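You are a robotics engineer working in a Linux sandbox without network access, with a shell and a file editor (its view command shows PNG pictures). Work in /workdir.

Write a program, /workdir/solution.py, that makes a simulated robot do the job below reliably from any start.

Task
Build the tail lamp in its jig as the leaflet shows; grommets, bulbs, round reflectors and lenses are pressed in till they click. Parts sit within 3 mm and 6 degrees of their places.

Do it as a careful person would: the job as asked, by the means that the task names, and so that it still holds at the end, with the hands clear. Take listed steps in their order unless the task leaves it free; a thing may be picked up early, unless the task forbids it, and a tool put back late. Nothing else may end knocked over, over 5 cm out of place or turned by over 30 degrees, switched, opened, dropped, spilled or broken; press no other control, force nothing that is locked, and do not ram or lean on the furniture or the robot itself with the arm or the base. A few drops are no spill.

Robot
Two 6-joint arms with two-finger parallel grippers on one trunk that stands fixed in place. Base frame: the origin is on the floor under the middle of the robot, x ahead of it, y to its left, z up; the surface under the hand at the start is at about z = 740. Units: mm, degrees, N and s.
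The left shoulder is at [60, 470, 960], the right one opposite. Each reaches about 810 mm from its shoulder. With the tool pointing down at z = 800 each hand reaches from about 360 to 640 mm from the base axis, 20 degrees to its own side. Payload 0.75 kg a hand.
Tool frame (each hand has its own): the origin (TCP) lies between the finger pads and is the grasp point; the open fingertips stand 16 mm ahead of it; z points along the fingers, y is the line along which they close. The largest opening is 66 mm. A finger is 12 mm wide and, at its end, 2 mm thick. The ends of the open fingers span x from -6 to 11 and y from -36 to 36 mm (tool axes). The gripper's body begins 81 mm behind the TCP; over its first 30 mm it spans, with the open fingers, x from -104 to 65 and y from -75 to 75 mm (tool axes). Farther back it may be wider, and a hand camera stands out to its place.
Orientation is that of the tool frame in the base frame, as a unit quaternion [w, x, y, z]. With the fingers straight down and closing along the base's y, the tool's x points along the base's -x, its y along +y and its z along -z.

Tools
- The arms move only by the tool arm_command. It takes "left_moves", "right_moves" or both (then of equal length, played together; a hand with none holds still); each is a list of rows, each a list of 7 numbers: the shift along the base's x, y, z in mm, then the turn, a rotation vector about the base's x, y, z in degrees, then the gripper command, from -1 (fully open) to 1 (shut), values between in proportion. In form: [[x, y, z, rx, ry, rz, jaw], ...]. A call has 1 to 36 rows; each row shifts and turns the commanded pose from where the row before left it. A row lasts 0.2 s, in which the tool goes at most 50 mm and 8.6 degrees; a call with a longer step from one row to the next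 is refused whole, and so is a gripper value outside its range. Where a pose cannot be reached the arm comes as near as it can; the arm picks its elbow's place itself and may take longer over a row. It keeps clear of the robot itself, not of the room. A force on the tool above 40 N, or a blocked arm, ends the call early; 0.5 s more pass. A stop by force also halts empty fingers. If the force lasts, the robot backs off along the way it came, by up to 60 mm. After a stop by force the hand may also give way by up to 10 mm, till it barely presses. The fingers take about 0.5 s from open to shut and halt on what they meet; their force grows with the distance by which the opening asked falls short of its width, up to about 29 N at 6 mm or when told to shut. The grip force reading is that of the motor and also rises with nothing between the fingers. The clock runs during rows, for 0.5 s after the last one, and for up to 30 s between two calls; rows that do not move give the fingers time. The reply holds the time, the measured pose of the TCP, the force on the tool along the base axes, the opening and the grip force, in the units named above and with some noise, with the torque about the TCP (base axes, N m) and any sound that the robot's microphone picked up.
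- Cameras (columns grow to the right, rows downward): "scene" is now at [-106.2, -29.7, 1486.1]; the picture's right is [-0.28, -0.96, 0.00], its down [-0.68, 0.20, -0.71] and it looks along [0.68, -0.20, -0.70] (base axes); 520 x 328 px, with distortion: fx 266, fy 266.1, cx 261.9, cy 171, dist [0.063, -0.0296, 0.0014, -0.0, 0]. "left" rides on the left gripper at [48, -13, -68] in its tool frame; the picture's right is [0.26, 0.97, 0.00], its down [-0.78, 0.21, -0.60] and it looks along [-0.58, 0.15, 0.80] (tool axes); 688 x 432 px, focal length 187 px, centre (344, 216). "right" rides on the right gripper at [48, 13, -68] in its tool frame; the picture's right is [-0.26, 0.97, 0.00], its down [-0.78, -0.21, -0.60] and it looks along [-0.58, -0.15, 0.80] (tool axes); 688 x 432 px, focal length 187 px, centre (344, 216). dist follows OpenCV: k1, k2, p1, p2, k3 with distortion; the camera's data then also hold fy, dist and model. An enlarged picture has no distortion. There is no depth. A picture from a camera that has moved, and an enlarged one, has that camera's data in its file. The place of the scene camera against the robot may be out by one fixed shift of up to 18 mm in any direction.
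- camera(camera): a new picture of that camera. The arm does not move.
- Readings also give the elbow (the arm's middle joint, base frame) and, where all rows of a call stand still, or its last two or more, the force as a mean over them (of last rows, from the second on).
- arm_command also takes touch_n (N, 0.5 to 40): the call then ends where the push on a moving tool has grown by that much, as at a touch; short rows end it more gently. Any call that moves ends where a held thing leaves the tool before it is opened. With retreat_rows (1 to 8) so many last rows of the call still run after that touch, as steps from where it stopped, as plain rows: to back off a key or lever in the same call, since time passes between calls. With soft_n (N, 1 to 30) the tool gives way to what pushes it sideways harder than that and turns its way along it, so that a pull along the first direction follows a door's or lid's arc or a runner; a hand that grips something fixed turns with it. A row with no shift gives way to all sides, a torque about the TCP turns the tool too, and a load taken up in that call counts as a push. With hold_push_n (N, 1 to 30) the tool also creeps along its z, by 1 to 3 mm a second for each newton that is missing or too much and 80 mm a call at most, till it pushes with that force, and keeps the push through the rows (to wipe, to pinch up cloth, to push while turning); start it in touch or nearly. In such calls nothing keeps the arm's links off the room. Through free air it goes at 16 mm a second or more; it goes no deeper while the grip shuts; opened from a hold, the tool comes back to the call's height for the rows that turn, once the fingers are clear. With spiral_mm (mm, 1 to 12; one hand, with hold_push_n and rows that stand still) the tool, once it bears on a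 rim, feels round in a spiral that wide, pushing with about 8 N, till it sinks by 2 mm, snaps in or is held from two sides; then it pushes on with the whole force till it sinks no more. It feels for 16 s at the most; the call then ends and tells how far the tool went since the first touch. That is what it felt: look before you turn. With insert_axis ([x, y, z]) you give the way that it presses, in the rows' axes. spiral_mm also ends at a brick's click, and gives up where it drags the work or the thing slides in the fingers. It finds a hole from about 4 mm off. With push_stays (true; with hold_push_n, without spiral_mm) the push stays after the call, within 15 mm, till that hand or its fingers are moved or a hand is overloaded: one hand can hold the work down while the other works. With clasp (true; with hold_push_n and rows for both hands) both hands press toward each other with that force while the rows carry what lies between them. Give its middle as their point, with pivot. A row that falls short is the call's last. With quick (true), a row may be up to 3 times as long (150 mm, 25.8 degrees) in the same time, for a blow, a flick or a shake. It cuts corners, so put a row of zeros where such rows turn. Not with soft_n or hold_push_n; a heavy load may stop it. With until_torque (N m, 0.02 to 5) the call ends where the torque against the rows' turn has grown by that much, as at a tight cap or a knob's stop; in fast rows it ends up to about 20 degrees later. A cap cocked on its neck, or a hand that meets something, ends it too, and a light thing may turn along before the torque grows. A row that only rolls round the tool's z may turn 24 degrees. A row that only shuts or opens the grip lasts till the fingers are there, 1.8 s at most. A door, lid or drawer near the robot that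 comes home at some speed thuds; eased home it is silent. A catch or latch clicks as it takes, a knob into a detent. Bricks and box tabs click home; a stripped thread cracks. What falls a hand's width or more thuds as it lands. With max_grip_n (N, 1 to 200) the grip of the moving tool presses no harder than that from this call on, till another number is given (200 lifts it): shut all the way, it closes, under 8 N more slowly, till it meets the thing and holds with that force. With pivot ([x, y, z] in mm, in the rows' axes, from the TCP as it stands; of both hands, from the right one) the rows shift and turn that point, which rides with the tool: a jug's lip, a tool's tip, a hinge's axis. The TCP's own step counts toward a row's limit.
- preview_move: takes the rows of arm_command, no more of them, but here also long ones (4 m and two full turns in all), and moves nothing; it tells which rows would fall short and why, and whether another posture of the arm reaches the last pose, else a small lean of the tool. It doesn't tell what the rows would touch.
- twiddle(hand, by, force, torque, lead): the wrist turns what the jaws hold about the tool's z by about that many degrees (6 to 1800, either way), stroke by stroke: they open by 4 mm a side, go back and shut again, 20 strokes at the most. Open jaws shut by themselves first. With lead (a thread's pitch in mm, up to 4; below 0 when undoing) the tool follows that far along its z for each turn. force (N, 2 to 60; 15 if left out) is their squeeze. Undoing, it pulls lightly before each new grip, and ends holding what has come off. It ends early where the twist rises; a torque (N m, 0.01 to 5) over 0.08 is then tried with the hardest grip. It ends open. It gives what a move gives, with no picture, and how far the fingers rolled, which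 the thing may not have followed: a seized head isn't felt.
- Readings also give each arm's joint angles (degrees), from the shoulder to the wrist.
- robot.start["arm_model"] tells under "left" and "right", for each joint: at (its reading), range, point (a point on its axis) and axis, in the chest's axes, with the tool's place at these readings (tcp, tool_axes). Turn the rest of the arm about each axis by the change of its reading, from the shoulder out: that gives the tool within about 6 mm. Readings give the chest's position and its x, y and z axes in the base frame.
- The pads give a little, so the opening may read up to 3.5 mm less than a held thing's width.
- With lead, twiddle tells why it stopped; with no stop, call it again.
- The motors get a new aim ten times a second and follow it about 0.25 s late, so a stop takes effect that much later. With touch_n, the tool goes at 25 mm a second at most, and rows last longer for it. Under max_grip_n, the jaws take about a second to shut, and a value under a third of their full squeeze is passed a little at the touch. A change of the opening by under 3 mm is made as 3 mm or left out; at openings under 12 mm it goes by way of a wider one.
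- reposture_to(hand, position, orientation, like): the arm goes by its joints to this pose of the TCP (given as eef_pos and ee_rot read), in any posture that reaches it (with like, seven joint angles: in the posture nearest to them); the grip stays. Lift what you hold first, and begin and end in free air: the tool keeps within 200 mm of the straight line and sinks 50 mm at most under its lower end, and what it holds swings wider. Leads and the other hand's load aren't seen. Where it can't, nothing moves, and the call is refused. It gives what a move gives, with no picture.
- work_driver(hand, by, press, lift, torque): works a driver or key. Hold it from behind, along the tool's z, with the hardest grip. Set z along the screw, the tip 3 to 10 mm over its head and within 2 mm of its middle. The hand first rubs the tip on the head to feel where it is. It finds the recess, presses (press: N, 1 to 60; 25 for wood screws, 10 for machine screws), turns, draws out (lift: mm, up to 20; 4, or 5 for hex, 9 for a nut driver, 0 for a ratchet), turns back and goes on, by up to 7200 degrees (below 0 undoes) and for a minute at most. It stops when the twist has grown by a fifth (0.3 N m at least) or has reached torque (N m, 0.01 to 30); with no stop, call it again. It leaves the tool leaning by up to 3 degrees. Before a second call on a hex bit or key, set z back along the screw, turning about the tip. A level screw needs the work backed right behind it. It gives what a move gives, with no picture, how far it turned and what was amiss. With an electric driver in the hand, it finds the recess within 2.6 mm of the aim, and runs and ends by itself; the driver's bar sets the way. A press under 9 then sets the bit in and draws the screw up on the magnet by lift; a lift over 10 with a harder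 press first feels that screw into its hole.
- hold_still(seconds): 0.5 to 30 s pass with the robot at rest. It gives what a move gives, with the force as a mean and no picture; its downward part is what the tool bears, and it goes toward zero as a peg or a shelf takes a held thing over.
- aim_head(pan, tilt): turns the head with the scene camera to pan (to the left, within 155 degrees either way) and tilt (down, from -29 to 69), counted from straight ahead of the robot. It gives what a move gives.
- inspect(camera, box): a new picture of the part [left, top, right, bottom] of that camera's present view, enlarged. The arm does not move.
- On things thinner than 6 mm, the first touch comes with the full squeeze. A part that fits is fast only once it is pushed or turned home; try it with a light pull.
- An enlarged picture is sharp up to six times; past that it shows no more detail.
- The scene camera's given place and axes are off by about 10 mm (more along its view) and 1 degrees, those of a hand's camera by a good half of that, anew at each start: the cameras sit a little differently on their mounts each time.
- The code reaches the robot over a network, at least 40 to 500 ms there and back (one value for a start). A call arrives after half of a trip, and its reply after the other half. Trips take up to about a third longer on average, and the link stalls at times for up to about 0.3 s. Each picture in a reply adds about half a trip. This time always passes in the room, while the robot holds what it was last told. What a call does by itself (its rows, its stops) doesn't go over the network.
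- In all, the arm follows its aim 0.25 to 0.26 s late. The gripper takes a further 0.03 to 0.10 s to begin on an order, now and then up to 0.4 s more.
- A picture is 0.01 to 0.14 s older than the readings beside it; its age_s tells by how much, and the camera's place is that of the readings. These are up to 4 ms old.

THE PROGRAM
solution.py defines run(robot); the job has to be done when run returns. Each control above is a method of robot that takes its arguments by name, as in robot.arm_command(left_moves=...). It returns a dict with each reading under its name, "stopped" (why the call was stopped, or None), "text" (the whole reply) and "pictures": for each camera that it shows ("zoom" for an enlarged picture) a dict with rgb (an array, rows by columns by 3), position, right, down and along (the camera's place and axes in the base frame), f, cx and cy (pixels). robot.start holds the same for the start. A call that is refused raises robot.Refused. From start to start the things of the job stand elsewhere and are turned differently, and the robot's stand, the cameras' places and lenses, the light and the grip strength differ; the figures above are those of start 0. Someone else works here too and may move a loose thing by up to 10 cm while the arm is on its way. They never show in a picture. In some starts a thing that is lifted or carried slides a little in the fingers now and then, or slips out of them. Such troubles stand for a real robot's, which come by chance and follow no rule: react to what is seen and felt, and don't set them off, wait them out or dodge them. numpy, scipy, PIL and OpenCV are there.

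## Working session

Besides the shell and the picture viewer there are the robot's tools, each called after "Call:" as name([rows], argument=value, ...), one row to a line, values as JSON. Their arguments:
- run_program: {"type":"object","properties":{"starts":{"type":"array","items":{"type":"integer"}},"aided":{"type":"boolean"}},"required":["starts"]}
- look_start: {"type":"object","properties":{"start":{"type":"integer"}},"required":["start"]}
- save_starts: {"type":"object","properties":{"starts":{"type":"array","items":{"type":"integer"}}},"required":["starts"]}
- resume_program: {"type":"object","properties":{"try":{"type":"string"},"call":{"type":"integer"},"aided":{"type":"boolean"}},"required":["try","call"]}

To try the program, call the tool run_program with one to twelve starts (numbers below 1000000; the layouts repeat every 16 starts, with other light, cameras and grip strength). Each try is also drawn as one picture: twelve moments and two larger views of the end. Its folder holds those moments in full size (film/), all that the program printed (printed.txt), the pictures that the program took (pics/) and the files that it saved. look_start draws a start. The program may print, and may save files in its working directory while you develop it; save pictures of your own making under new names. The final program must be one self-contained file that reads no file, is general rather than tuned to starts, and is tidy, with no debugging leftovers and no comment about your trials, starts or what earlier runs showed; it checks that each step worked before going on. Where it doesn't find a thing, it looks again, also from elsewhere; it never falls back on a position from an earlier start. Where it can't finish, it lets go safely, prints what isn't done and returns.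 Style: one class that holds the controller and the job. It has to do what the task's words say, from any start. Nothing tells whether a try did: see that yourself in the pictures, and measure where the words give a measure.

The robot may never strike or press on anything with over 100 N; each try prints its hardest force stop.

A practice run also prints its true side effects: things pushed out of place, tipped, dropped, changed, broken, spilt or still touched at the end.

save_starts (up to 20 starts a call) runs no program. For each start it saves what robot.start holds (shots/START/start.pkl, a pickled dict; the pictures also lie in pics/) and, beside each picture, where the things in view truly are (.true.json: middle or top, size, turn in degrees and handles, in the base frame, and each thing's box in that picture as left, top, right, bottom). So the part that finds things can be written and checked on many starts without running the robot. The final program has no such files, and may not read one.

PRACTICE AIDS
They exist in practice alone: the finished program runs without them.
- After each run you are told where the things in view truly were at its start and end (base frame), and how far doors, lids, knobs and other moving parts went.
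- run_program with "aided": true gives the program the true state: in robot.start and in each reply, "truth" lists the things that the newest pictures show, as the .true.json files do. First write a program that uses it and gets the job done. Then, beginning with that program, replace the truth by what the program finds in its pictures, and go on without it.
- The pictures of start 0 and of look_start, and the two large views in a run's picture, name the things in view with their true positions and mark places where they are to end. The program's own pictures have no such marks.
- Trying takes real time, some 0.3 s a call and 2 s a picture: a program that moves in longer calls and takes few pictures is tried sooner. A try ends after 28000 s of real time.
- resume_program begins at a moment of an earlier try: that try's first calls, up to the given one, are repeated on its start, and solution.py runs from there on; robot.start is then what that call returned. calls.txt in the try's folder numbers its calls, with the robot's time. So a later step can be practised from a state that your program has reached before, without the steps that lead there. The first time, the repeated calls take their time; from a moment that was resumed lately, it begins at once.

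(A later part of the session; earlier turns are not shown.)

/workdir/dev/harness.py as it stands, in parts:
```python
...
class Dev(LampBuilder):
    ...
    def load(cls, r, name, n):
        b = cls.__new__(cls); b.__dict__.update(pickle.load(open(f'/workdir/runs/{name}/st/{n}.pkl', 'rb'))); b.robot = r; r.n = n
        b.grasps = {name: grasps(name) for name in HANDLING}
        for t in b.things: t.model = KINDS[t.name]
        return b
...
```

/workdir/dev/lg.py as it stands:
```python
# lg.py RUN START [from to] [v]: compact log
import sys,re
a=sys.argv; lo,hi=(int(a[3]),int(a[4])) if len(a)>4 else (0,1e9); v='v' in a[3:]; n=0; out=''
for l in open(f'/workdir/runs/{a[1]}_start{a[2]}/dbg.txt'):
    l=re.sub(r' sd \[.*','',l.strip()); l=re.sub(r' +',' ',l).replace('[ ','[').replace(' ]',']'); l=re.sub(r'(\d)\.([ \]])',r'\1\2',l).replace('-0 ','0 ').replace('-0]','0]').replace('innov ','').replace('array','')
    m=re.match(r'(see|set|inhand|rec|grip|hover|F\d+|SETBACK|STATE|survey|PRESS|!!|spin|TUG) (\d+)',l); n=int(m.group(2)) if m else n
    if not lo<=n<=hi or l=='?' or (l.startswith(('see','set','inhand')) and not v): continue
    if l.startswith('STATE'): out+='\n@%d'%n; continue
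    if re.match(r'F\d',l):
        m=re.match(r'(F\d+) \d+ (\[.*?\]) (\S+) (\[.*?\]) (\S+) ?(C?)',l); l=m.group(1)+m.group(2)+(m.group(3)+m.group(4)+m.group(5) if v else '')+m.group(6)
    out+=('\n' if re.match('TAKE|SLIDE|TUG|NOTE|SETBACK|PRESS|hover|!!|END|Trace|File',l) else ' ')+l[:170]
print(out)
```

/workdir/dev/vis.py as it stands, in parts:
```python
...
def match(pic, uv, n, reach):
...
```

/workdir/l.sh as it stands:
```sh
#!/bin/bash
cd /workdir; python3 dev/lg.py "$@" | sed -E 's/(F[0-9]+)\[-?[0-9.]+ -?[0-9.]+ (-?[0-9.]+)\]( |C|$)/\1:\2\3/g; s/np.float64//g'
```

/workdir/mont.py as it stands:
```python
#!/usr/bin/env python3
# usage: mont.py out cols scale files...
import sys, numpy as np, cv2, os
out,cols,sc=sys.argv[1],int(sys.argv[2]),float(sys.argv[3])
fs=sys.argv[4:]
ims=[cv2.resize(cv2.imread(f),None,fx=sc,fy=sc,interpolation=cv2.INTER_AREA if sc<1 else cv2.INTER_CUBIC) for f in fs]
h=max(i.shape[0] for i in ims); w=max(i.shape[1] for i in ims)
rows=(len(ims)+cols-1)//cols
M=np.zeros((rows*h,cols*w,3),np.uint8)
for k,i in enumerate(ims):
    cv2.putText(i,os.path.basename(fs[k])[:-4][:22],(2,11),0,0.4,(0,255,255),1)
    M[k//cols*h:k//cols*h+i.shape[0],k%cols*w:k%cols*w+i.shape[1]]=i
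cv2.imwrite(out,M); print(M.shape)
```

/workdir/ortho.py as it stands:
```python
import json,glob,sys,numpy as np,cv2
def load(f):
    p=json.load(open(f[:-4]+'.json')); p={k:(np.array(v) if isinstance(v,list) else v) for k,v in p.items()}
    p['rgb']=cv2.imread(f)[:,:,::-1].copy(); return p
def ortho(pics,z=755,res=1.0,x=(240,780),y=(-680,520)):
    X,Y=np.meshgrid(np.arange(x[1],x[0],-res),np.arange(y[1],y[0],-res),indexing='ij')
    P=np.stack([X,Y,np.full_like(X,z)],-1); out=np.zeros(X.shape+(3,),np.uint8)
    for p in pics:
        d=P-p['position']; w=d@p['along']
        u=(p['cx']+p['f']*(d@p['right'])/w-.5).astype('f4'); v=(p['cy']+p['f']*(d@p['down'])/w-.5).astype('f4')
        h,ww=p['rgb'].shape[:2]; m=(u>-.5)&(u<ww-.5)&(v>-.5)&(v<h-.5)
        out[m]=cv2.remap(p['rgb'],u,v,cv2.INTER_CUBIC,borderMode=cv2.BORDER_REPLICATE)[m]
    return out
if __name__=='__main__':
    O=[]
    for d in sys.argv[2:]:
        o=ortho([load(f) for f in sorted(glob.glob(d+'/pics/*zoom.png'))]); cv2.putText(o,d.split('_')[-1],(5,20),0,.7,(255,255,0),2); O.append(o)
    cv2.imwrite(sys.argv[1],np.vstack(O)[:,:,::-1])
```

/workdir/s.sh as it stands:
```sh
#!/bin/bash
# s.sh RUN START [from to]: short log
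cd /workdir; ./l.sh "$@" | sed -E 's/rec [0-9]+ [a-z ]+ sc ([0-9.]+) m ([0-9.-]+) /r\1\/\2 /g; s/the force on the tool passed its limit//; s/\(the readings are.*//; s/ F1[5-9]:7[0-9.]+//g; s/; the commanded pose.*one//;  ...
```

```bash
cd /workdir && for s in 32 33 42 43 47; do echo == $s; ./s.sh 026 $s | awk '/EXAM red lens/{p=1} p' | grep -v 'TUG' | cut -c1-250 | sed -E 's/cost.*(left|right)//; s/ tilt [0-9]+\/[0-9]+//' | head -14; done
```

```text
== 32
@718 EXAM red lens [402 215 763] lean 0  NIS18 NIS31 e[-11.9 -5.4 -3.4] yaw 91/91
TAKE red lens left w56 cost 2.4 gtilt 30 slant 31 seat [0 0] grip 726 55.1 32.6 NIS17
hover 736 [-1.2 0.4 9.1] F0:5.9 F4:4.2 F7:0.2 F10:-0.1
PRESS 746 [0.7 -0.4 0.2] 0.3 F4:829.9 F10:829.7 F16:829.6 F22:829.1 F26:828.2C slant 19 left DONE red lens tries 1 C t=1356 [0 0 0] e[-10.4 -2.6 -0.1] yaw 179/179
@760 EXAM amber lens [316 83 765] lean 0  NIS31 e[-11.8 0.8 -3.1] yaw 91/91
TAKE amber lens right w56 cost 0.2 gtilt 15 slant 14 seat [-92 0] grip 772 54.9 33.4
hover 779 [-0.5 -0.2 10] F0:5.8 F4:0.7 F7:0.2 F10:-0.1
PRESS 789 [0.8 0 -1.2] 0.1 F4:827.4 F10:827.5 F16:827.2 F22:827.2 F26:827.1 F30:827.1 F34:827.1 slant 4 right
PRESS 804 [0.2 -0.1 -1.8] 0.6 F4:827.2 F10:827.3 F16:827.3 F22:827.1 F26:826.9 F30:826.9 F34:826.8 slant 4 right
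SETBACK 818 the amber lens is not home
@828 EXAM amber lens [477 -84 800] lean 0  NIS16 e[-10.1 -2.2 -2.1] yaw 178/179
TAKE amber lens right w56 cost 0.0 gtilt 7 slant 7 seat [-92 0] grip 839 54.9 33.4
hover 848 [-0.1 -0.2 10.5] F0:4.7 F4:1.3 F7:-0.2 F10:-0.2
PRESS 858 [0.3 -0.4 -1.6] 0.7 F4:827.1 F10:827.2 F16:827.1 F22:827.1 F26:826.9 F30:826.9 F34:826.8 slant 4 right
== 33
@655 EXAM red lens [522 317 765] lean 0  NIS17 e[3.6 -5.6 -1.7] yaw 91/92
TAKE red lens left w56 cost 0.6 gtilt 23 slant 22 seat [0 0] grip 663 55.1 32.7
hover 670 [0.2 0.5 11.8] F0:7.5 F4:3.7 F7:0.5 F10:-0.2
PRESS 680 [0.3 -0.2 -0.3] 0.5 F4:828.1 F10:828.1 F16:827.6 F22:827.2C slant 19 left DONE red lens tries 1 C t=1090 [0 0 0] e[0.8 -4.3 -1.3] yaw 87/88
@694 EXAM amber lens [522 187 766] lean 0  e[2.8 -5.2 -2.7] yaw 92/92
TAKE amber lens left w56 cost 0.0 gtilt 7 slant 7 seat [-92 0] grip 704 54.7 33.5 NIS25
hover 711 [-0.6 -0.2 10.6] F0:5.7 F4:1.6 F7:1.1 F10:1.1
PRESS 721 [0.4 -0.3 -0.5] 0.4 F4:826.9 F10:827 F16:826.8 F22:825.9C slant 4 left DONE amber lens tries 1 C t=1138 [0 0 0] e[1.4 -3.9 -1.2] yaw 87/88
@733 EXAM amber lens [439 185 765] lean 0  e[2.8 -4.5 -2.2] yaw 92/92
TAKE amber lens left w56 cost 5.7 gtilt 45 slant 45 seat [92 0] grip 742 54.7 33.3
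SETBACK 745 the amber lens lies awkwardly in the fingers F2:775.1
@763 EXAM amber lens [515 222 767] lean 0  NIS36 e[1.9 -6.9 -4] yaw 74/74
TAKE amber lens left w56 cost 5.6 gtilt 45 slant 45 seat [92 0] grip 770 54.7 32.6
SETBACK 773 the amber lens lies awkwardly in the fingers F2:774.2
== 42
@643 EXAM red lens [412 317 767] lean 0  e[2.8 -1 -5.2] yaw 91/91
TAKE red lens left w56 cost 0.1 gtilt 15 slant 13 seat [0 0] NIS22 grip 651 55.0 32.6 NIS21 NIS25
hover 658 [0.4 0 10.9] F0:7.2 F4:2.9 F7:-0.2 F10:-0.2 NIS15
PRESS 668 [1.2 0.4 -3] 1.2 NIS16 F4:827.9 F10:828 F16:827.9 F22:827C slant 8 left DONE red lens tries 1 C t=1194 [0 0 0] e[2.4 -4.8 -0.5] yaw 179/0
@680 EXAM amber lens [322 269 763] lean 1  NIS40 e[4.2 0.4 -5.1] yaw 66/66
TAKE amber lens left w56 cost -0.0 gtilt 7 slant 6 seat [-92 0] grip 689 54.8 32.9 NIS16
hover 695 [-0.7 -0.2 10] F0:6.4 F4:2.5 F7:-1.4 F10:-1.6
PRESS 705 [0.2 -0.1 -1.3] 0.5 F4:826.3 F10:826.3 F16:826.1 F22:826.2 F26:826.1 F30:826.1 F34:826.1 slant 0 left
PRESS 722 [0.2 0.5 -1.5] 1.0 F4:826 F10:826.1 F16:825.9 F22:825.9 F26:825.9 F30:825.9 F34:825.8 slant 0 left
SETBACK 737 the amber lens is not home
@747 EXAM amber lens [303 -11 801] lean 1  e[3.7 -2.9 -1.9] yaw 179/179
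TAKE amber lens right w56 cost -0.0 gtilt 23 slant 22 seat [92 0] grip 756 54.8 33.1
hover 766 [0.1 0.3 10.9] F0:6.2 F4:4.2 F7:1 F10:0.8
PRESS 776 [0.7 -0.2 0] 0.7 F4:829.3 F10:829.4 F16:829.2 F22:828.5C slant 19 right DONE amber lens tries 1 C t=1346 [0 0 0] e[3.2 -3.1 -0.9] yaw 179/179
== 43
@769 EXAM red lens [508 322 766] lean 0  NIS25 e[0.4 0.5 -2.8] yaw 93/92
TAKE red lens left w56 cost 0.1 gtilt 30 slant 30 seat [0 0] grip 779 55.0 33.2
hover 788 [-1.3 0 7] F0:6.1 F4:4.3 F7:1.3 F10:1.2
PRESS 798 [0.1 0 -0.3] 0.5 F4:828.2 F10:828.1 F16:828 F22:827.7 F26:826.9C slant 19 left DONE red lens tries 1 C t=1230 [0 0 0] e[2.3 0.3 -1.1] yaw 172/171
@811 EXAM amber lens [432 190 766] lean 0  e[1.9 0.1 -1.7] yaw 93/92
TAKE amber lens left w56 cost 0.0 gtilt 7 slant 7 seat [92 0] grip 819 54.7 33.0
hover 828 [-0.1 0 8.8] F0:6 F4:2.8 F7:0.4 F10:0.4
PRESS 838 [0.3 -0.1 -0.4] 0.3 F4:827.2 F10:827.2 F16:826.5 F22:826C slant 4 left DONE amber lens tries 1 C t=1282 [0 0 0] e[2.3 0.2 -0.9] yaw 172/172
@850 EXAM amber lens [513 192 767] lean 0  e[1.2 -0.5 -3] yaw 92/92
TAKE amber lens left w56 cost 1.6 gtilt 45 slant 45 seat [-92 0] grip 859 54.7 33.4 NIS29
hover 869 [0.2 0.1 10.9] F0:6.6 F4:3.3 F7:1.1 F10:0.7
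SETBACK 875 the housing is not where it was seen NIS16 F2:772.5
@894 EXAM amber lens [485 220 767] lean 1  e[3 2.2 -3] yaw 30/30
TAKE amber lens left w56 cost 1.5 gtilt 45 slant 44 seat [-92 0] grip 903 54.7 33.6 NIS17
== 47
@785 EXAM red lens [424 273 766] lean 0  NIS22 e[-9.8 2.2 -2.4] yaw 94/93
TAKE red lens left w56 cost 0.1 gtilt 15 slant 15 seat [0 0] NIS22 grip 796 55.1 32.6 NIS16
hover 806 [-1.3 2.1 7.7] F0:6.7 F4:2.5 F7:1 F10:1.4
hover 814 [-0.5 -0.9 10.3] F0:9 F4:8.5 F7:8.1
hover 825 [1.2 -0.7 8.4] F0:8.3 F4:8.2 F7:8.3
hover 833 [-0.9 -0.4 8.3] F0:7.9 F4:8.3 F7:8.1
hover 842 [-0.2 1.2 9.3] F0:7.7 F4:5.2 F7:4.6 F10:4.5
PRESS 852 [-0.8 0.2 -1.4] 1.9 NIS31 F4:830.5 F10:830.5 F16:830.3 F22:830.2 F26:830 F30:829.9 F34:830 slant 6 left
PRESS 867 [-0.5 0.1 -0.5] 0.8 NIS19 F4:830.1 F10:830 F16:828.2 F22:827.7 F26:826.9C slant 7 left DONE red lens tries 5 C t=1515 [0 0 0] e[-0.5 3.4 0.7] yaw 177/177
@881 EXAM housing [382 -26 779] lean 3  e[-7.6 4 -0.1] yaw 177/177
@886 EXAM amber lens [420 141 765] lean 1  NIS39 e[-8.8 7.3 -3.3] yaw 95/94
TAKE amber lens left w56 cost 0.9 gtilt 7 slant 7 seat [-92 0] grip 895 54.8 33.1
hover 904 [0.4 -2.2 12] F0:6.7 F4:4.5 F7:1.2 F10:0.7
PRESS 914 [0.2 -0.1 -0.1] 0.7 F4:827 F10:827 F16:826.7 F22:826.9 F26:825.9C slant 1 left DONE amber lens tries 1 C t=1599 [0 0 0] e[-7.4 3.5 -0.7] yaw 177/177
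```

```bash
cd /workdir && for d in runs/024_*; do echo == $d; grep -E '^NOTE|TAKE amber l|DONE amber|SETBACK.*amber' $d/dbg.txt | cut -c1-150 | sed -E 's/\.0//g; s/cost.*seat/seat/; s/ stop None//; s/ t=.*//' | awk 'NR==1||!/^NOTE/{print} /^NOTE/{l=$0} END{print l}' | tr '\n' ';'; echo; done; for d in runs/023_*; do grep -E 'EXAM amber l|TAKE amber l|DONE amber l|SETBACK.*amber l' $d/dbg.txt | cut -c1-100 | sed -E 's/\.0//g; s/cost.*seat/seat/; s/ stop None//; s/ t=.*//; s/lean.*//' | tr '\n' ';'; echo $d; done
```

```text
== runs/024_start16
NOTE [([412, 87, 767], -89), ([327, 86, 767], -89)] housing yaw [-89];TAKE amber lens left w58 seat [92.  0.];DONE amber lens tries 1 C;TAKE amber lens right w56 seat [-92.   0.];DONE amber lens tries 3 C;NOTE [([483, -76, 803], 179), ([299, -74, 803], 179)] housing yaw [179];
== runs/024_start17
NOTE [([521, 193, 767], -88), ([436, 190, 767], -88)] housing yaw [-88];TAKE amber lens left w56 seat [-92.   0.];DONE amber lens tries 1 C;TAKE amber lens left w56 seat [92.  0.];DONE amber lens tries 1 C;NOTE [([439, -118, 803], -92), ([446, 66, 803], 88)] housing yaw [-92];
== runs/024_start19
NOTE [([418, 190, 767], -90), ([331, 227, 767], -180)] housing yaw [91];TAKE amber lens left w58 seat [-92.   0.];DONE amber lens tries 1 C;TAKE amber lens left w56 seat [92.  0.];DONE amber lens tries 1 C;NOTE [([335, -112, 803], -95), ([351, 71, 803], -95)] housing yaw [-95];
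== runs/024_start20
NOTE [([524, 187, 767], -89), ([439, 186, 767], -89)] housing yaw [-89];NOTE [([524, 187, 767], -89), ([439, 186, 767], -89)] housing yaw [-89];
== runs/024_start27
NOTE [([515, 193, 767], -88), ([430, 190, 767], -88)] housing yaw [101];NOTE [([515, 193, 767], -88), ([430, 190, 767], -88)] housing yaw [101];
== runs/024_start28
NOTE [([418, 149, 767], -97), ([334, 159, 767], -97)] housing yaw [-8];TAKE amber lens left w56 seat [92.  0.];DONE amber lens tries 1 C;TAKE amber lens left w58 seat [-92.   0.];SETBACK 284 the amber lens is not home;TAKE amber lens left w56 seat [-92.   0.];SETBACK 310 the amber lens has turned in the fingers;TAKE amber lens left w56 seat [-92.   0.];DONE amber lens tries 2 C;NOTE [([488, -38, 803], -2), ([305, -31, 803], -2)] housing yaw [178];
== runs/024_start29
NOTE [([418, 190, 767], -90), ([333, 190, 767], -90)] housing yaw [-92];TAKE amber lens left w56 seat [92.  0.];DONE amber lens tries 1 C;TAKE amber lens left w56 seat [-92.   0.];DONE amber lens tries 1 C;NOTE [([336, 8, 803], 155), ([502, -70, 803], -25)] housing yaw [155];
== runs/024_start30
NOTE [([484, 90, 767], -91), ([399, 92, 767], -91)] housing yaw [-91];TAKE amber lens left w58 seat [-92.   0.];DONE amber lens tries 1 C;TAKE amber lens right w56 seat [92.  0.];DONE amber lens tries 2 C;NOTE [([336, -50, 803], 174), ([519, -70, 803], 174)] housing yaw [-6];
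runs/023_start14
EXAM amber lens [335.  88. 762.] ;TAKE amber lens left seat [-92.   0.];DONE amber lens tries 1 ;EXAM amber lens [423.  90. 759.] ;TAKE amber lens right seat [92.  0.];DONE amber lens tries 2 ;runs/023_start2
runs/023_start6
runs/023_start7
runs/023_start8
```

```bash
cd /workdir && for d in runs/024_*; do grep -E 'EXAM amber l|TAKE amber l|DONE amber l|SETBACK.*amber l' $d/dbg.txt | cut -c1-100 | sed -E 's/\.0//g; s/cost.*seat/seat/; s/ stop None//; s/ t=.*//; s/lean.*//; s/amber lens //' | tr '\n' ';'; echo $d; done; for s in 17 19 29; do ./s.sh 024 $s | awk '/EXAM amber lens/{p=1} p' | grep -E '^hover|^PRESS' | cut -c1-130; done
```

```text
EXAM [323.  86. 765.] ;TAKE left w58 seat [92.  0.];DONE tries 1 C;EXAM [407.  88. 766.] ;TAKE right w56 seat [-92.   0.];DONE tries 3 C;runs/024_start16
EXAM [437. 183. 769.] ;TAKE left w56 seat [-92.   0.];DONE tries 1 C;EXAM [520. 185. 767.] ;TAKE left w56 seat [92.  0.];DONE tries 1 C;runs/024_start17
EXAM [332. 223. 767.] ;TAKE left w58 seat [-92.   0.];DONE tries 1 C;EXAM [419. 185. 767.] ;TAKE left w56 seat [92.  0.];DONE tries 1 C;runs/024_start19
runs/024_start20
runs/024_start27
EXAM [333. 158. 765.] ;TAKE left w56 seat [92.  0.];DONE tries 1 C;EXAM [417. 148. 766.] ;TAKE left w58 seat [-92.   0.];SETBACK 284 the is not home;EXAM [493. -35. 775.] ;TAKE left w56 seat [-92.   0.];SETBACK 310 the has turned in the fingers;EXAM [421. 158. 760.] ;TAKE left w56 seat [-92.   0.];DONE tries 2 C;runs/024_start28
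EXAM [409. 190. 767.] ;TAKE left w56 seat [92.  0.];DONE tries 1 C;EXAM [327. 190. 768.] ;TAKE left w56 seat [-92.   0.];DONE tries 1 C;runs/024_start29
EXAM [482.  85. 766.] ;TAKE left w58 seat [-92.   0.];DONE tries 1 C;EXAM [397.  88. 766.] ;TAKE right w56 seat [92.  0.];DONE tries 2 C;runs/024_start30
hover 184 [-0.2 0.4 10.5] F3:2.9 F5:-0.1 F8:-1 F10:-1.3
PRESS 194 [-0.1 -0.4 -0.1] 0.9 F4:827.6 F10:827.5 F16:827 F22:826.4C slant 5 left DONE amber lens tries 1 C t=325 [0 0 0] e[0.5 -4
hover 223 [-0.5 -0.1 10.3] F3:4.8 F5:2.5 F8:1.3 F10:1
PRESS 233 [0 -1.2 0.4] 0.4 F4:827.1 F10:827.1 F16:826.8 F22:825.6C slant 1 right DONE amber lens tries 1 C t=383 [0 0 0] e[-1.3 -5
hover 230 [0.9 0.7 10.3] F3:2.2 F5:-0.5 F8:-0.7 F10:-0.7
PRESS 240 [0.2 -0.2 0] 0.4 F4:827 F10:827 F16:827 F22:826.1C slant 0 left DONE amber lens tries 1 C t=447 [0 0 0] e[3.3 -1.2 -1] y
hover 267 [0.4 0.4 11.3] F3:5 F5:3.5 F8:2.4 F10:0.1
PRESS 277 [-0.1 -0.4 -0.7] 1.3 F4:828 F10:828 F16:827.8 F22:827.8 F26:827.2C slant 19 left DONE amber lens tries 1 C t=502 [0 0 0]
hover 198 [0.1 0 10.6] F3:3.8 F5:0.6 F8:-1 F10:-1.2
PRESS 208 [0.1 -0.5 -2.2] 0.7 F4:826.8 F10:826.9 F16:826.7 F22:825.4C slant 0 left DONE amber lens tries 1 C t=404 [0 0 0] e[-5.8 
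hover 237 [-0.4 0.5 11.4] F3:4.9 F5:4.4 F8:1.2 F10:0.8
PRESS 247 [1 -0.2 0.4] 1.4 F4:828.8 F10:828.6 F16:828.1 F22:827.5C slant 9 right DONE amber lens tries 1 C t=475 [0 0 0] e[-4.5 1.
```

```bash
cd /workdir && cat > dev/pairs.py <<'E'
import sys,re,pickle,numpy as np
NAMES={'reflector bowl':'bowl','steel collar':'collar'}
for d in sys.argv[1:]:
    f=open(f'runs/{d}/log.pkl','rb'); L=[]
    try:
        while 1: L.append(pickle.load(f))
    except EOFError: pass
    T0=L[0][2]['truth']; out=[]; last=None
    for l in open(f'runs/{d}/dbg.txt'):
        m=re.match(r'EXAM (bowl|\w+ bulb|amber lens) \[(.*?)\]',l)
        if m:
            c=[t for t in T0 if NAMES.get(t['name'],t['name'])==m[1]]; p=np.array(m[2].split(),float); D=[np.linalg.norm(p-t['centre']) for t in c]
            last=(m[1][0]+m[1][-4]+(str(int(np.argmin(D))) if D and min(D)<25 else '?'))
        m=re.match(r'TAKE (bowl|\w+ bulb|amber lens).*seat \[ *(-?\d+)?.*stop (\S)',l)
        if m: out.append(last+('>%s'%m[2] if m[3]=='N' else '~'))
        if re.match(r'SETBACK.*(bulb|lens) (does not go|is not home)',l): out[-1]+='X'
    print(d,*out)
E
python3 dev/pairs.py 023_start2 026_start{32,33,35,37,42,43,47}
```

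```text
023_start2 bb1>-92 bb3>92 bb0>27 bb2>-27 wb1>27X wb1>27 wb0>-27 ab1>92 ab0>-92 al1>-92 al0>92
026_start32 bb1>-92 bb3>92 bb2>27 bb0>-27 wb0>-27 wb1>27X wb?>27 ab1>92 ab0>-92 al1>-92X al?>-92X al?>-92X al?>-92X
026_start33 bb0>92 bb3>-27 bb1>-92 bb2~ bb?>27 wb1>27 wb0>-27 ab0>92 ab1>-92 al0>-92 al1>92 al?>92 al?>92 al?>92 al?>92 al?>92
026_start35 ab0~ bb3>92 bb2>-27 bb0>27 bb1>-92 wb1>-27X wb?>-27 wb0~
026_start37 bb1>92 bb2>-92 bb0>-27 bb3>27 wb1>-27 wb0~ wb?>27 ab1>92 ab0>-92X
026_start42 bb0>-92 bb2>92 bb1>-27 bb3>27 wb0>27 wb1>-27 ab0>92 ab1~ ab?>-92 al1>-92X al?>92 al0>-92
026_start43 bb3>92 bb2>-27 bb1>-92 bb0>27 wb1>-27 wb0>27 ab0>-92 ab1>92X ab?>92 al1>92 al0>-92 al?>-92 al?>-92 al?>-92
026_start47 bb3>-92 bb2>92 bb1>27 bb?>-27 bb0>-27 wb0>27 wb1~ wb?>-27 ab0>92 ab1~ ab?>-92 al0>-92 al1>92
```

```bash
cd /workdir; ./l.sh 026 43 859 876 v | cut -c1-1300; grep SETBACK runs/026_start43/dbg.txt; ls runs/026_start43/o | grep -E '^08[67]' | tr '\n' ' '; python3 mont.py /tmp/m.jpg 3 0.75 runs/026_start43/o/{086[0-9]_housing,0875_housing}.jpg
```

```text
 grip 859 54.7 33.4 see 862 amber lens sc 0.65 [1 0 1.8 0.4 0.1 -0.4] see 862 amber lens sc 0.65 [0.9 -0.4 1.8 -0.1 0.2 0.4] see 862 housing sc 0.71 [-1.3 -1.1 -1 0.3 0.1 -0.6] see 862 housing sc 0.72 [-0.1 -0.3 0.5 0.1 -0.4 0.1] inhand 862 [0.8 -0.2 1.7 0.2 0.2 -0.1] set 864 2 [1.1 0.3 3.9] see 865 amber lens sc 0.54 [-1.9 -0.9 -0.5 0.1 0.9 0] see 865 amber lens sc 0.55 [-1 0.4 -0.3 0.4 0.7 -3.3] NIS29 see 865 housing sc 0.62 [0.7 -0.3 0.5 0.2 -0.1 -0.1] see 865 housing sc 0.54 [-0.8 -1.9 0.2 0.2 -0.1 -1.2] inhand 865 [-0.5 -0.5 -0.3 0 0.9 -0.2] set 869 4 [0.2 0.1 0.9]
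hover 869 [0.2 0.1 10.9] F0[0.6 0.5 6.6]0.3[-2 2 2]54.7 F4[1.1 -0.5 3.3]1.2[1 4 2]54.7 F7[0 -0.4 1.1]1.8[6 0 8]54.7 F10[-0.2 -0.4 0.7]2.7[2 4 12]54.7 see 875 amber lens sc 0.59 [-3.2 0 0.7 -0.5 4.3 -0.3] see 875 amber lens sc 0.64 [-5.3 0.1 0.7 -0.5 3.4 -0.5] see 875 housing sc 0.00 [0 -0.2 0 0 0 0] see 875 housing sc 0.00 [1.2 -0.6 0.8 0 0 0.1]
SETBACK 875 the housing is not where it was seen
SETBACK 634 the amber bulb does not go in
SETBACK 875 the housing is not where it was seen
SETBACK 919 the housing is not where it was seen
SETBACK 952 the housing is not where it was seen
0862_amberlens.jpg 0862_amberlensW.jpg 0862_housing.jpg 0862_housingW.jpg 0865_amberlens.jpg 0865_amberlensW.jpg 0865_housing.jpg 0865_housingW.jpg 0875_amberlens.jpg 0875_amberlensW.jpg 0875_housing.jpg 0875_housingW.jpg 0878_amberlens.jpg 0878_amberlensW.jpg 0878_lenstray.jpg (324, 1548, 3)
```

View /tmp/m.jpg

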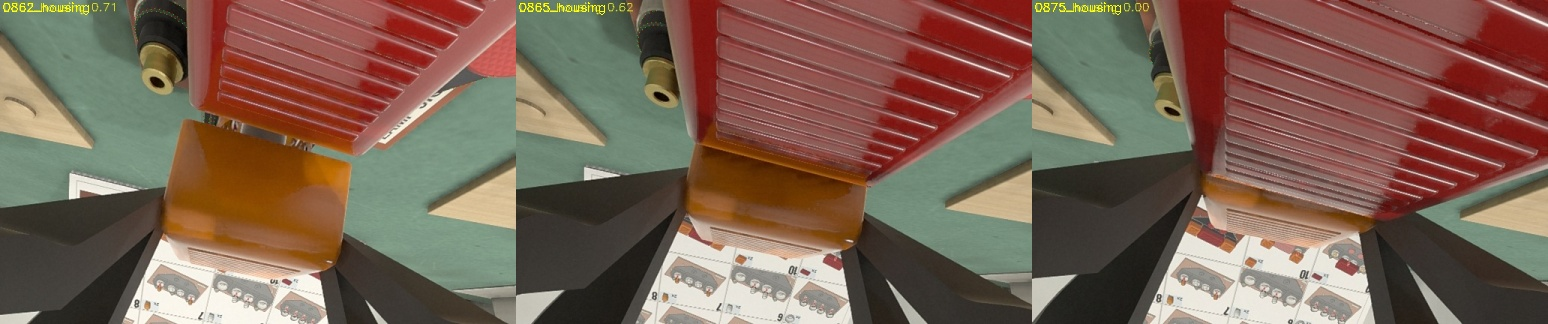

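```bash
cd /workdir && ./l.sh 026 42 643 652 v | cut -c1-900;  ./l.sh 026 42 680 690 v | cut -c1-900; ls runs/026_start42/o | grep -E '^06(4[3-9]|8[0-9])' | tr '\n' ' '; python3 mont.py /tmp/m.jpg 2 1.1 runs/026_start42/o/{064[5-7]_redlens,068[2-4]_amberlens}.jpg; cat runs/026_*/dbg.txt | awk '/see|rec/{n=$3; if($4!="sc")n=$3 $4; c[n]++} /NIS/{v=substr($1,4)+0; a[n]++; if(v>30)b[n]++} END{for(k in c)print k,c[k],a[k]+0,b[k]+0}' | tr '\n' ';'
```

```text
 see 643 housing sc 0.61 [-0.1 0.8 0.2 0.2 -0.1 0.4] see 643 housing sc 0.62 [0.3 1.2 -1.5 -0.2 -0.7 0.2] see 643 reflector sc 0.68 [0.3 0.5 1 2 -1 0.6] see 643 reflector sc 0.66 [0.6 1.5 1.2 6 -2.4 2.3] DONE reflector tries 1 C t=1135 [0 0 0] ?
@643 EXAM red lens [412 317 767] lean 0 cost 0.1 left see 645 lens tray sc 0.61 [0.8 0.1 -0.3 0.1 0 -0.1] see 645 red lens sc 0.67 [2.9 0.5 -3.4 0.2 -1 0.5] see 645 red lens sc 0.75 [4.7 0.6 -5.2 -0.4 -2.3 0.3] e[2.8 -1 -5.2] yaw 91/91 tilt 2/0
TAKE red lens left w56 cost 0.1 gtilt 15 slant 13 seat [0 0] stop None see 647 red lens sc 0.78 [-5.4 -1 -0.2 0.1 1.4 -0.4] see 647 red lens sc 0.79 [-5.3 -0.8 -0.2 0.5 1.5 -0.4] NIS22 set 648 1 [-0.1 0.2 -2] set 650 2 [0.1 0.1 -0.8] grip 651 55.0 32.6
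 see 680 housing sc 0.50 [0 0.4 -0.6 0 -0.1 0] see 680 housing sc 0.49 [-0.6 0.6 0.2 -2.5 2.1 -0.9] see 680 red lens sc 0.82 [1.4 -0.6 -4.4 0.1 0 -0.2] see 680 red lens sc 0.86 [0.9 -0.2 -1.6 -0.4 -1.1 0.1] DONE red lens tries 1 C t=1194 [0 0 0] e[2.4 -4.8 -0.5] yaw 179/0 tilt 1/0
@680 EXAM amber lens [322 269 763] lean 1 cost 0.0 left see 682 lens tray sc 0.58 [0.9 1.8 -0.3 -0.3 0 0.2] see 682 amber lens sc 0.68 [2.4 2.9 -1.5 0.2 -0.1 0.1] see 682 amber lens sc 0.69 [3 3 -0.9 0.7 -2.4 -0.2] NIS40 e[4.2 0.4 -5.1] yaw 66/66 tilt 1/0
TAKE amber lens left w56 cost -0.0 gtilt 7 slant 6 seat [-92 0] stop None see 684 amber lens sc 0.74 [-2.6 0.4 1 0.5 0.8 -0.5] see 684 amber lens sc 0.74 [-2.6 0.2 1.2 0.1 0.1 -0.5] set 685 1 [-0.8 0.8 -2.6] set 688 3 [-0.3 -0.2 -0.6] grip 689 54.8 32.9
0643_housing.jpg 0643_housingW.jpg 0643_reflector.jpg 0643_reflectorW.jpg 0645_lenstray.jpg 0645_redlens.jpg 0645_redlensW.jpg 0647_redlens.jpg 0647_redlensW.jpg 0680_housing.jpg 0680_housingW.jpg 0680_redlens.jpg 0680_redlensW.jpg 0682_amberlens.jpg 0682_amberlensW.jpg 0682_lenstray.jpg 0684_amberlens.jpg 0684_amberlensW.jpg (950, 1514, 3)
redlens 104 12 1;thebowl 6 0 0;amberlens 274 13 3;reflector 157 3 1;whitebulb 270 4 2;thehousing 4 0 0;bulbtray 231 14 2;thewhite 4 0 0;amberbulb 198 2 0;lenstray 62 2 1;bowl 456 6 1;jig 219 5 0;grommet 373 1 1;collar 348 4 0;housing 1498 6 3;fingers 32 0 0;
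```

View /tmp/m.jpg

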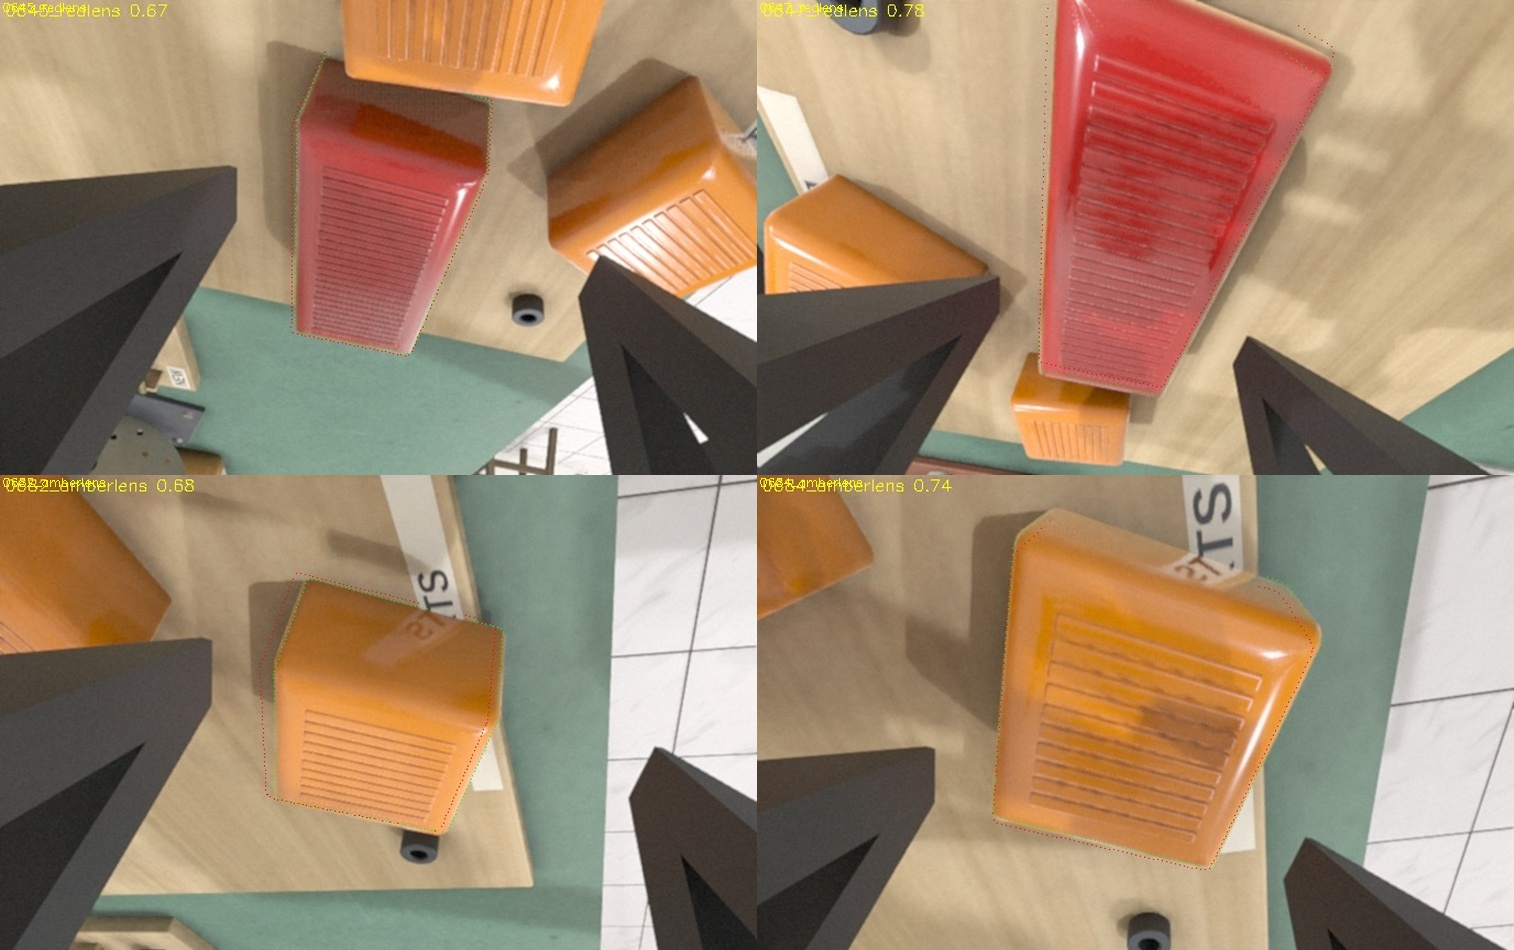

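```bash
cd /workdir && cat dev/base.py dev/collect.py dev/replay.py | cut -c1-260; sed -n 1,40p dev/fitlib.py | cut -c1-220
```

```text
import sys,glob,json,pickle,time,os
os.environ.setdefault('OMP_NUM_THREADS','1'); os.environ.setdefault('OPENBLAS_NUM_THREADS','1')
open('/tmp/_sol%d.py'%os.getpid(),'w').write(SRC:=''.join(open(f).read() for f in sorted(glob.glob('/workdir/src/*.py'))))
exec(compile(SRC,'/tmp/_sol%d.py'%os.getpid(),'exec'))
sys.path.insert(0,'/workdir')
from ortho import load
np.set_printoptions(precision=2,suppress=True,linewidth=170)
def campose(p):
    U,_,Vt=np.linalg.svd(np.c_[p['right'],p['down'],p['along']]); return pose(p['position'],U@Vt)
def oldsurvey(i):
    d=glob.glob(f'/workdir/runs/00[567]_start{i}')[0]
    return [load(f) for f in sorted(glob.glob(d+'/pics/*zoom.png'))],pickle.load(open(d+'/truth.pkl','rb'))
def draw(view,bodies,sc=1,img=None,step=3,gamma=.75):
    img=cv2.resize((255*(view.rgb/255)**gamma).astype('u1'),None,fx=sc,fy=sc,interpolation=cv2.INTER_CUBIC) if img is None else img
    cols=[(0,255,0),(0,255,255),(255,0,255),(255,255,0)]
    for k,(m,T) in enumerate(bodies):
        P,D,_=outline(view,m,T,bodies[:k]+bodies[k+1:],step=step/sc)
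        uv=((project(view,apply(T,P))+.5)*sc).astype(int); img[uv[:,1],uv[:,0]]=cols[k%4]
    return img
def sheet(I,cols,name='v/a.png',sc=1):
    I=[cv2.resize(i,None,fx=sc,fy=sc,interpolation=cv2.INTER_AREA) for i in I]
    h=max(i.shape[0] for i in I); w=max(i.shape[1] for i in I); M=np.zeros((-(-len(I)//cols)*h,cols*w,3),'u1')
    for k,i in enumerate(I): M[k//cols*h:k//cols*h+i.shape[0],k%cols*w:k%cols*w+i.shape[1]]=i
    cv2.imwrite(name,M[:,:,::-1])
def readlog(name):
    f=open(f'/workdir/runs/{name}/log.pkl','rb'); L=[]
    while True:
        try: L.append(pickle.load(f))
        except Exception: return L
def readpose(a,h):
    w,x,y,z=a[h+'_ee_rot']; return pose(a[h+'_eef_pos'],Rotation.from_quat([x,y,z,w]).as_matrix())
def picmap(run):
    L=readlog(run); pics=sorted(glob.glob(f'/workdir/runs/{run}/pics/*.png'),key=lambda f:int(os.path.basename(f).split('_')[0])); need=sum(len(a['pictures']) for n,k,a in L[1:]); pics=pics[len(pics)-need:]
    return {i:pics.pop(0) for i,(n,k,a) in enumerate(L) if i and a['pictures']}
def observations(runs,pick):
    for run in runs:
        P=picmap(run)
        for d in pickle.load(open(f'/workdir/v/obs_{run}.pkl','rb')):
            d=Record(**d)
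            if pick(d):
                d.view=make_view(None,cv2.imread(P[d.n])[:,:,::-1].copy(),d.f,*(d.centre+.5)); d.fingers=[(finger_shape(d.opening),inv(d.cam))]; yield d
def crop(d,T,model,r=110,img=None):
    u,v=project(d.view,apply(T,model.centre)).astype(int); I=cv2.copyMakeBorder(d.view.rgb if img is None else img,r,r,r,r,0); return I[v:v+2*r,u:u+2*r].copy()
# collect.py RUN upto : replays and stores every hand-camera observe/recognise with its prior
exec(open('dev/base.py').read()); exec(open('dev/replay.py').read())
run=sys.argv[1]; OUT=[]
def hook(G):
    D=G['Dev']; G['overlay']=lambda *a,**k:0; D.save=lambda s:0; ob=D.observe; ad=D.adopt
    def rec(s,view,thing,kind):
        if view.camera is s.head: return None
        arm=[a for a in s.arms.values() if a.camera is view.camera][0]; T,H=s.relative(view.camera,thing); eye=inv(s.world(view.camera))
        d=dict(run=run,n=s.robot.n,kind=kind,name=thing.name,f=view.f,centre=view.centre,T=T,C=H@s.covariance@H.T,held=arm.held is thing,cam=arm.camera.T,eye=eye,opening=s.opening(arm),hand=arm.hand,others=[(t.name,eye@s.world(t)) for t in s.known(thing)],trut
    def observe(s,view,thing,*a,**k):
        d=rec(s,view,thing,'obs'); r=ob(s,view,thing,*a,**k)
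        if d: d['post']=s.relative(view.camera,thing)[0]
        return r
    def adopt(s,view,thing,fit):
        ad(s,view,thing,fit); d=rec(s,view,thing,'rec')
        if d: d['post']=d['T']
    D.observe=observe; D.adopt=adopt
replay(run,hook,int(sys.argv[2])); pickle.dump(OUT,open(f'/workdir/v/obs_{run}.pkl','wb')); print(run,len(OUT))
# replay(run, hook): re-executes a run's own solution.py on its logged replies; hook(globals) may patch it
import tempfile
class Done(BaseException): pass
def replay(run,hook=None,upto=None,src=None):
    d=glob.glob(f'/workdir/runs/{run}*')[0]; L=readlog(os.path.basename(d)); pics=sorted(glob.glob(d+'/pics/*.png'),key=lambda f:int(os.path.basename(f).split('_')[0]))
    need=sum(len(a['pictures']) for n,k,a in L[1:]); pics=pics[len(pics)-need:]
    class Fake:
        start=L[0][2]; i=0
        def __getattr__(s,name):
            def call(**k):
                s.i+=1
                if s.i>=len(L) or (upto and s.i>upto): raise Done
                n,k0,a=L[s.i]
                if n!=name: print('diverged at',s.i,n,name); raise Done
                a=dict(a,pictures={c:dict(p,rgb=cv2.imread(pics.pop(0))[:,:,::-1].copy()) for c,p in a['pictures'].items()}); return a
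            return call
    for p in L[0][2]['pictures'].values(): p['rgb']=np.zeros((432,688,3),'u1')
    os.makedirs('/tmp/rp',exist_ok=True); t=tempfile.mkdtemp(dir='/tmp/rp'); os.chdir(t); G={'__name__':'sol'}; exec(compile(open(src or d+'/solution.py').read(),src or d+'/solution.py','exec'),G)
    if hook: hook(G)
    try: G['run'](Fake())
    except Done: pass
    os.chdir('/workdir'); return t
exec(open('dev/base.py').read())
import inspect
def views(key,runs=('016','017','018','019')):
    out=[]
    for r in runs:
        for v in pickle.load(open(f'v/views{r}.pkl','rb')):
            if key in v['name']:
                w=make_view(None,cv2.imdecode(v['rgb'],1),v['f'],*v['c']); w.T=v['T']; w.T0=v['T0']; w.blk=v['blk']; w.name=v['name']; out.append(w)
    return out
def crops(V,centre,radius,size=330,shape=None,gamma=.75):
    I=[]
    for v in V:
        c=apply(v.T,centre); u=project(v,c); r=radius*v.f/c[2]; k=size/2/r
        im=cv2.warpAffine((255*(v.rgb/255)**gamma).astype('u1'),np.array([[k,0,size/2-k*u[0]],[0,k,size/2-k*u[1]]]),(size,size),flags=cv2.INTER_CUBIC)
        if shape:
            P=outline(v,shape,v.T,v.blk,step=4/k)[0]; q=((project(v,apply(v.T,P))-u)*k+size/2+.5).astype(int); q=q[((q>=0)&(q<size)).all(1)]; im[q[:,1],q[:,0]]=(0,255,0)
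        I.append(im)
    return I
def tagged(view,shape,T,blk,step=4):
    eye=inv(T)[:3,3]; idx=[]; o=0
    for s in shape:
        facing=(((eye-s.quads[:,0])*s.normals).sum(1)>0)[s.sides]; idx.append(o+np.flatnonzero((facing[:,0]!=facing[:,1])|(facing[:,0]&s.sharp))); o+=len(s.ends)
    idx=np.concatenate(idx); ends=np.concatenate([s.ends for s in shape])[idx]; E=apply(T,ends); L=norm(unit(E[:,0])-unit(E[:,1]),axis=1)*view.f+1e-6; tot=np.cumsum(L); at=np.arange(step/2,tot[-1],step); i=np.searchsorte
    P=ends[i,0]*(1-t)+ends[i,1]*t; s=visible(view,apply(T,P),[*blk,(shape,T)]); return idx[i][s],t[s],P[s],unit(ends[i,1]-ends[i,0])[s]
def bundle(make,V,fixed=(),reaches=(6,5,4,3,3,2,2),sd=.7,par=None,hold=None):
    par=par or {k:float(v.default) for k,v in inspect.signature(make).parameters.items()}; names=[k for k in par if k not in fixed]; p0=np.array([par[k] for k in names]); n=len(names)
    for reach in reaches:
        m=make(**par); E0=np.concatenate([s.ends for s in m]); dE=[(np.concatenate([s.ends for s in make(**{**par,k:par[k]+.01})])-E0)/.01 for k in names]; rows=[]
        for j,v in enumerate(V):
            i,t,P,D=tagged(v,m,v.T,v.blk)
            if len(P)<10: continue
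            uv,nn=edge_normals(v,v.T,P,D); off,good=nearest_edges(v,uv,nn,reach); Jp=edge_motion(v,v.T,P,nn); J=np.zeros((len(P),n+6*len(V))); J[:,n+6*j:n+6*j+6]=Jp
            for a,d in enumerate(dE): J[:,a]=((d[i,0]*(1-t)+d[i,1]*t)*Jp[:,:3]).sum(1)
            rows.append((J,off,good))
        J,off,good=(np.concatenate(x) for x in zip(*rows)); pw=np.tile(1/np.square(hold) if hold else [.02]*6,len(V)); pri=np.diag(np.r_[[1/sd**2]*n,pw]); back=np.r_[p0-[par[k] for k in names],np.concatenate([gap(v.T,v.T
        for sc in reach*np.array([1,.6,.4,.35]):
            w=good/(1+((off-J@x)/sc)**2)**2/10; A=J.T*w@J+pri; x=np.linalg.solve(A,J.T@(w*off)+pri@back)
        for k,d in zip(names,x): par[k]+=d
        for j,v in enumerate(V): v.T=nudge(v.T,x[n+6*j:n+6*j+6])
    s=np.sqrt(np.diag(inv(A))); r=off-J@x; print(' '.join('%s=%.2f(%.2f)'%(k,par[k],e) for k,e in zip(names,s)),'| good %.2f rms %.2f'%(good.mean(),np.sqrt((w*r*r).sum()/w.sum()))); return par
```

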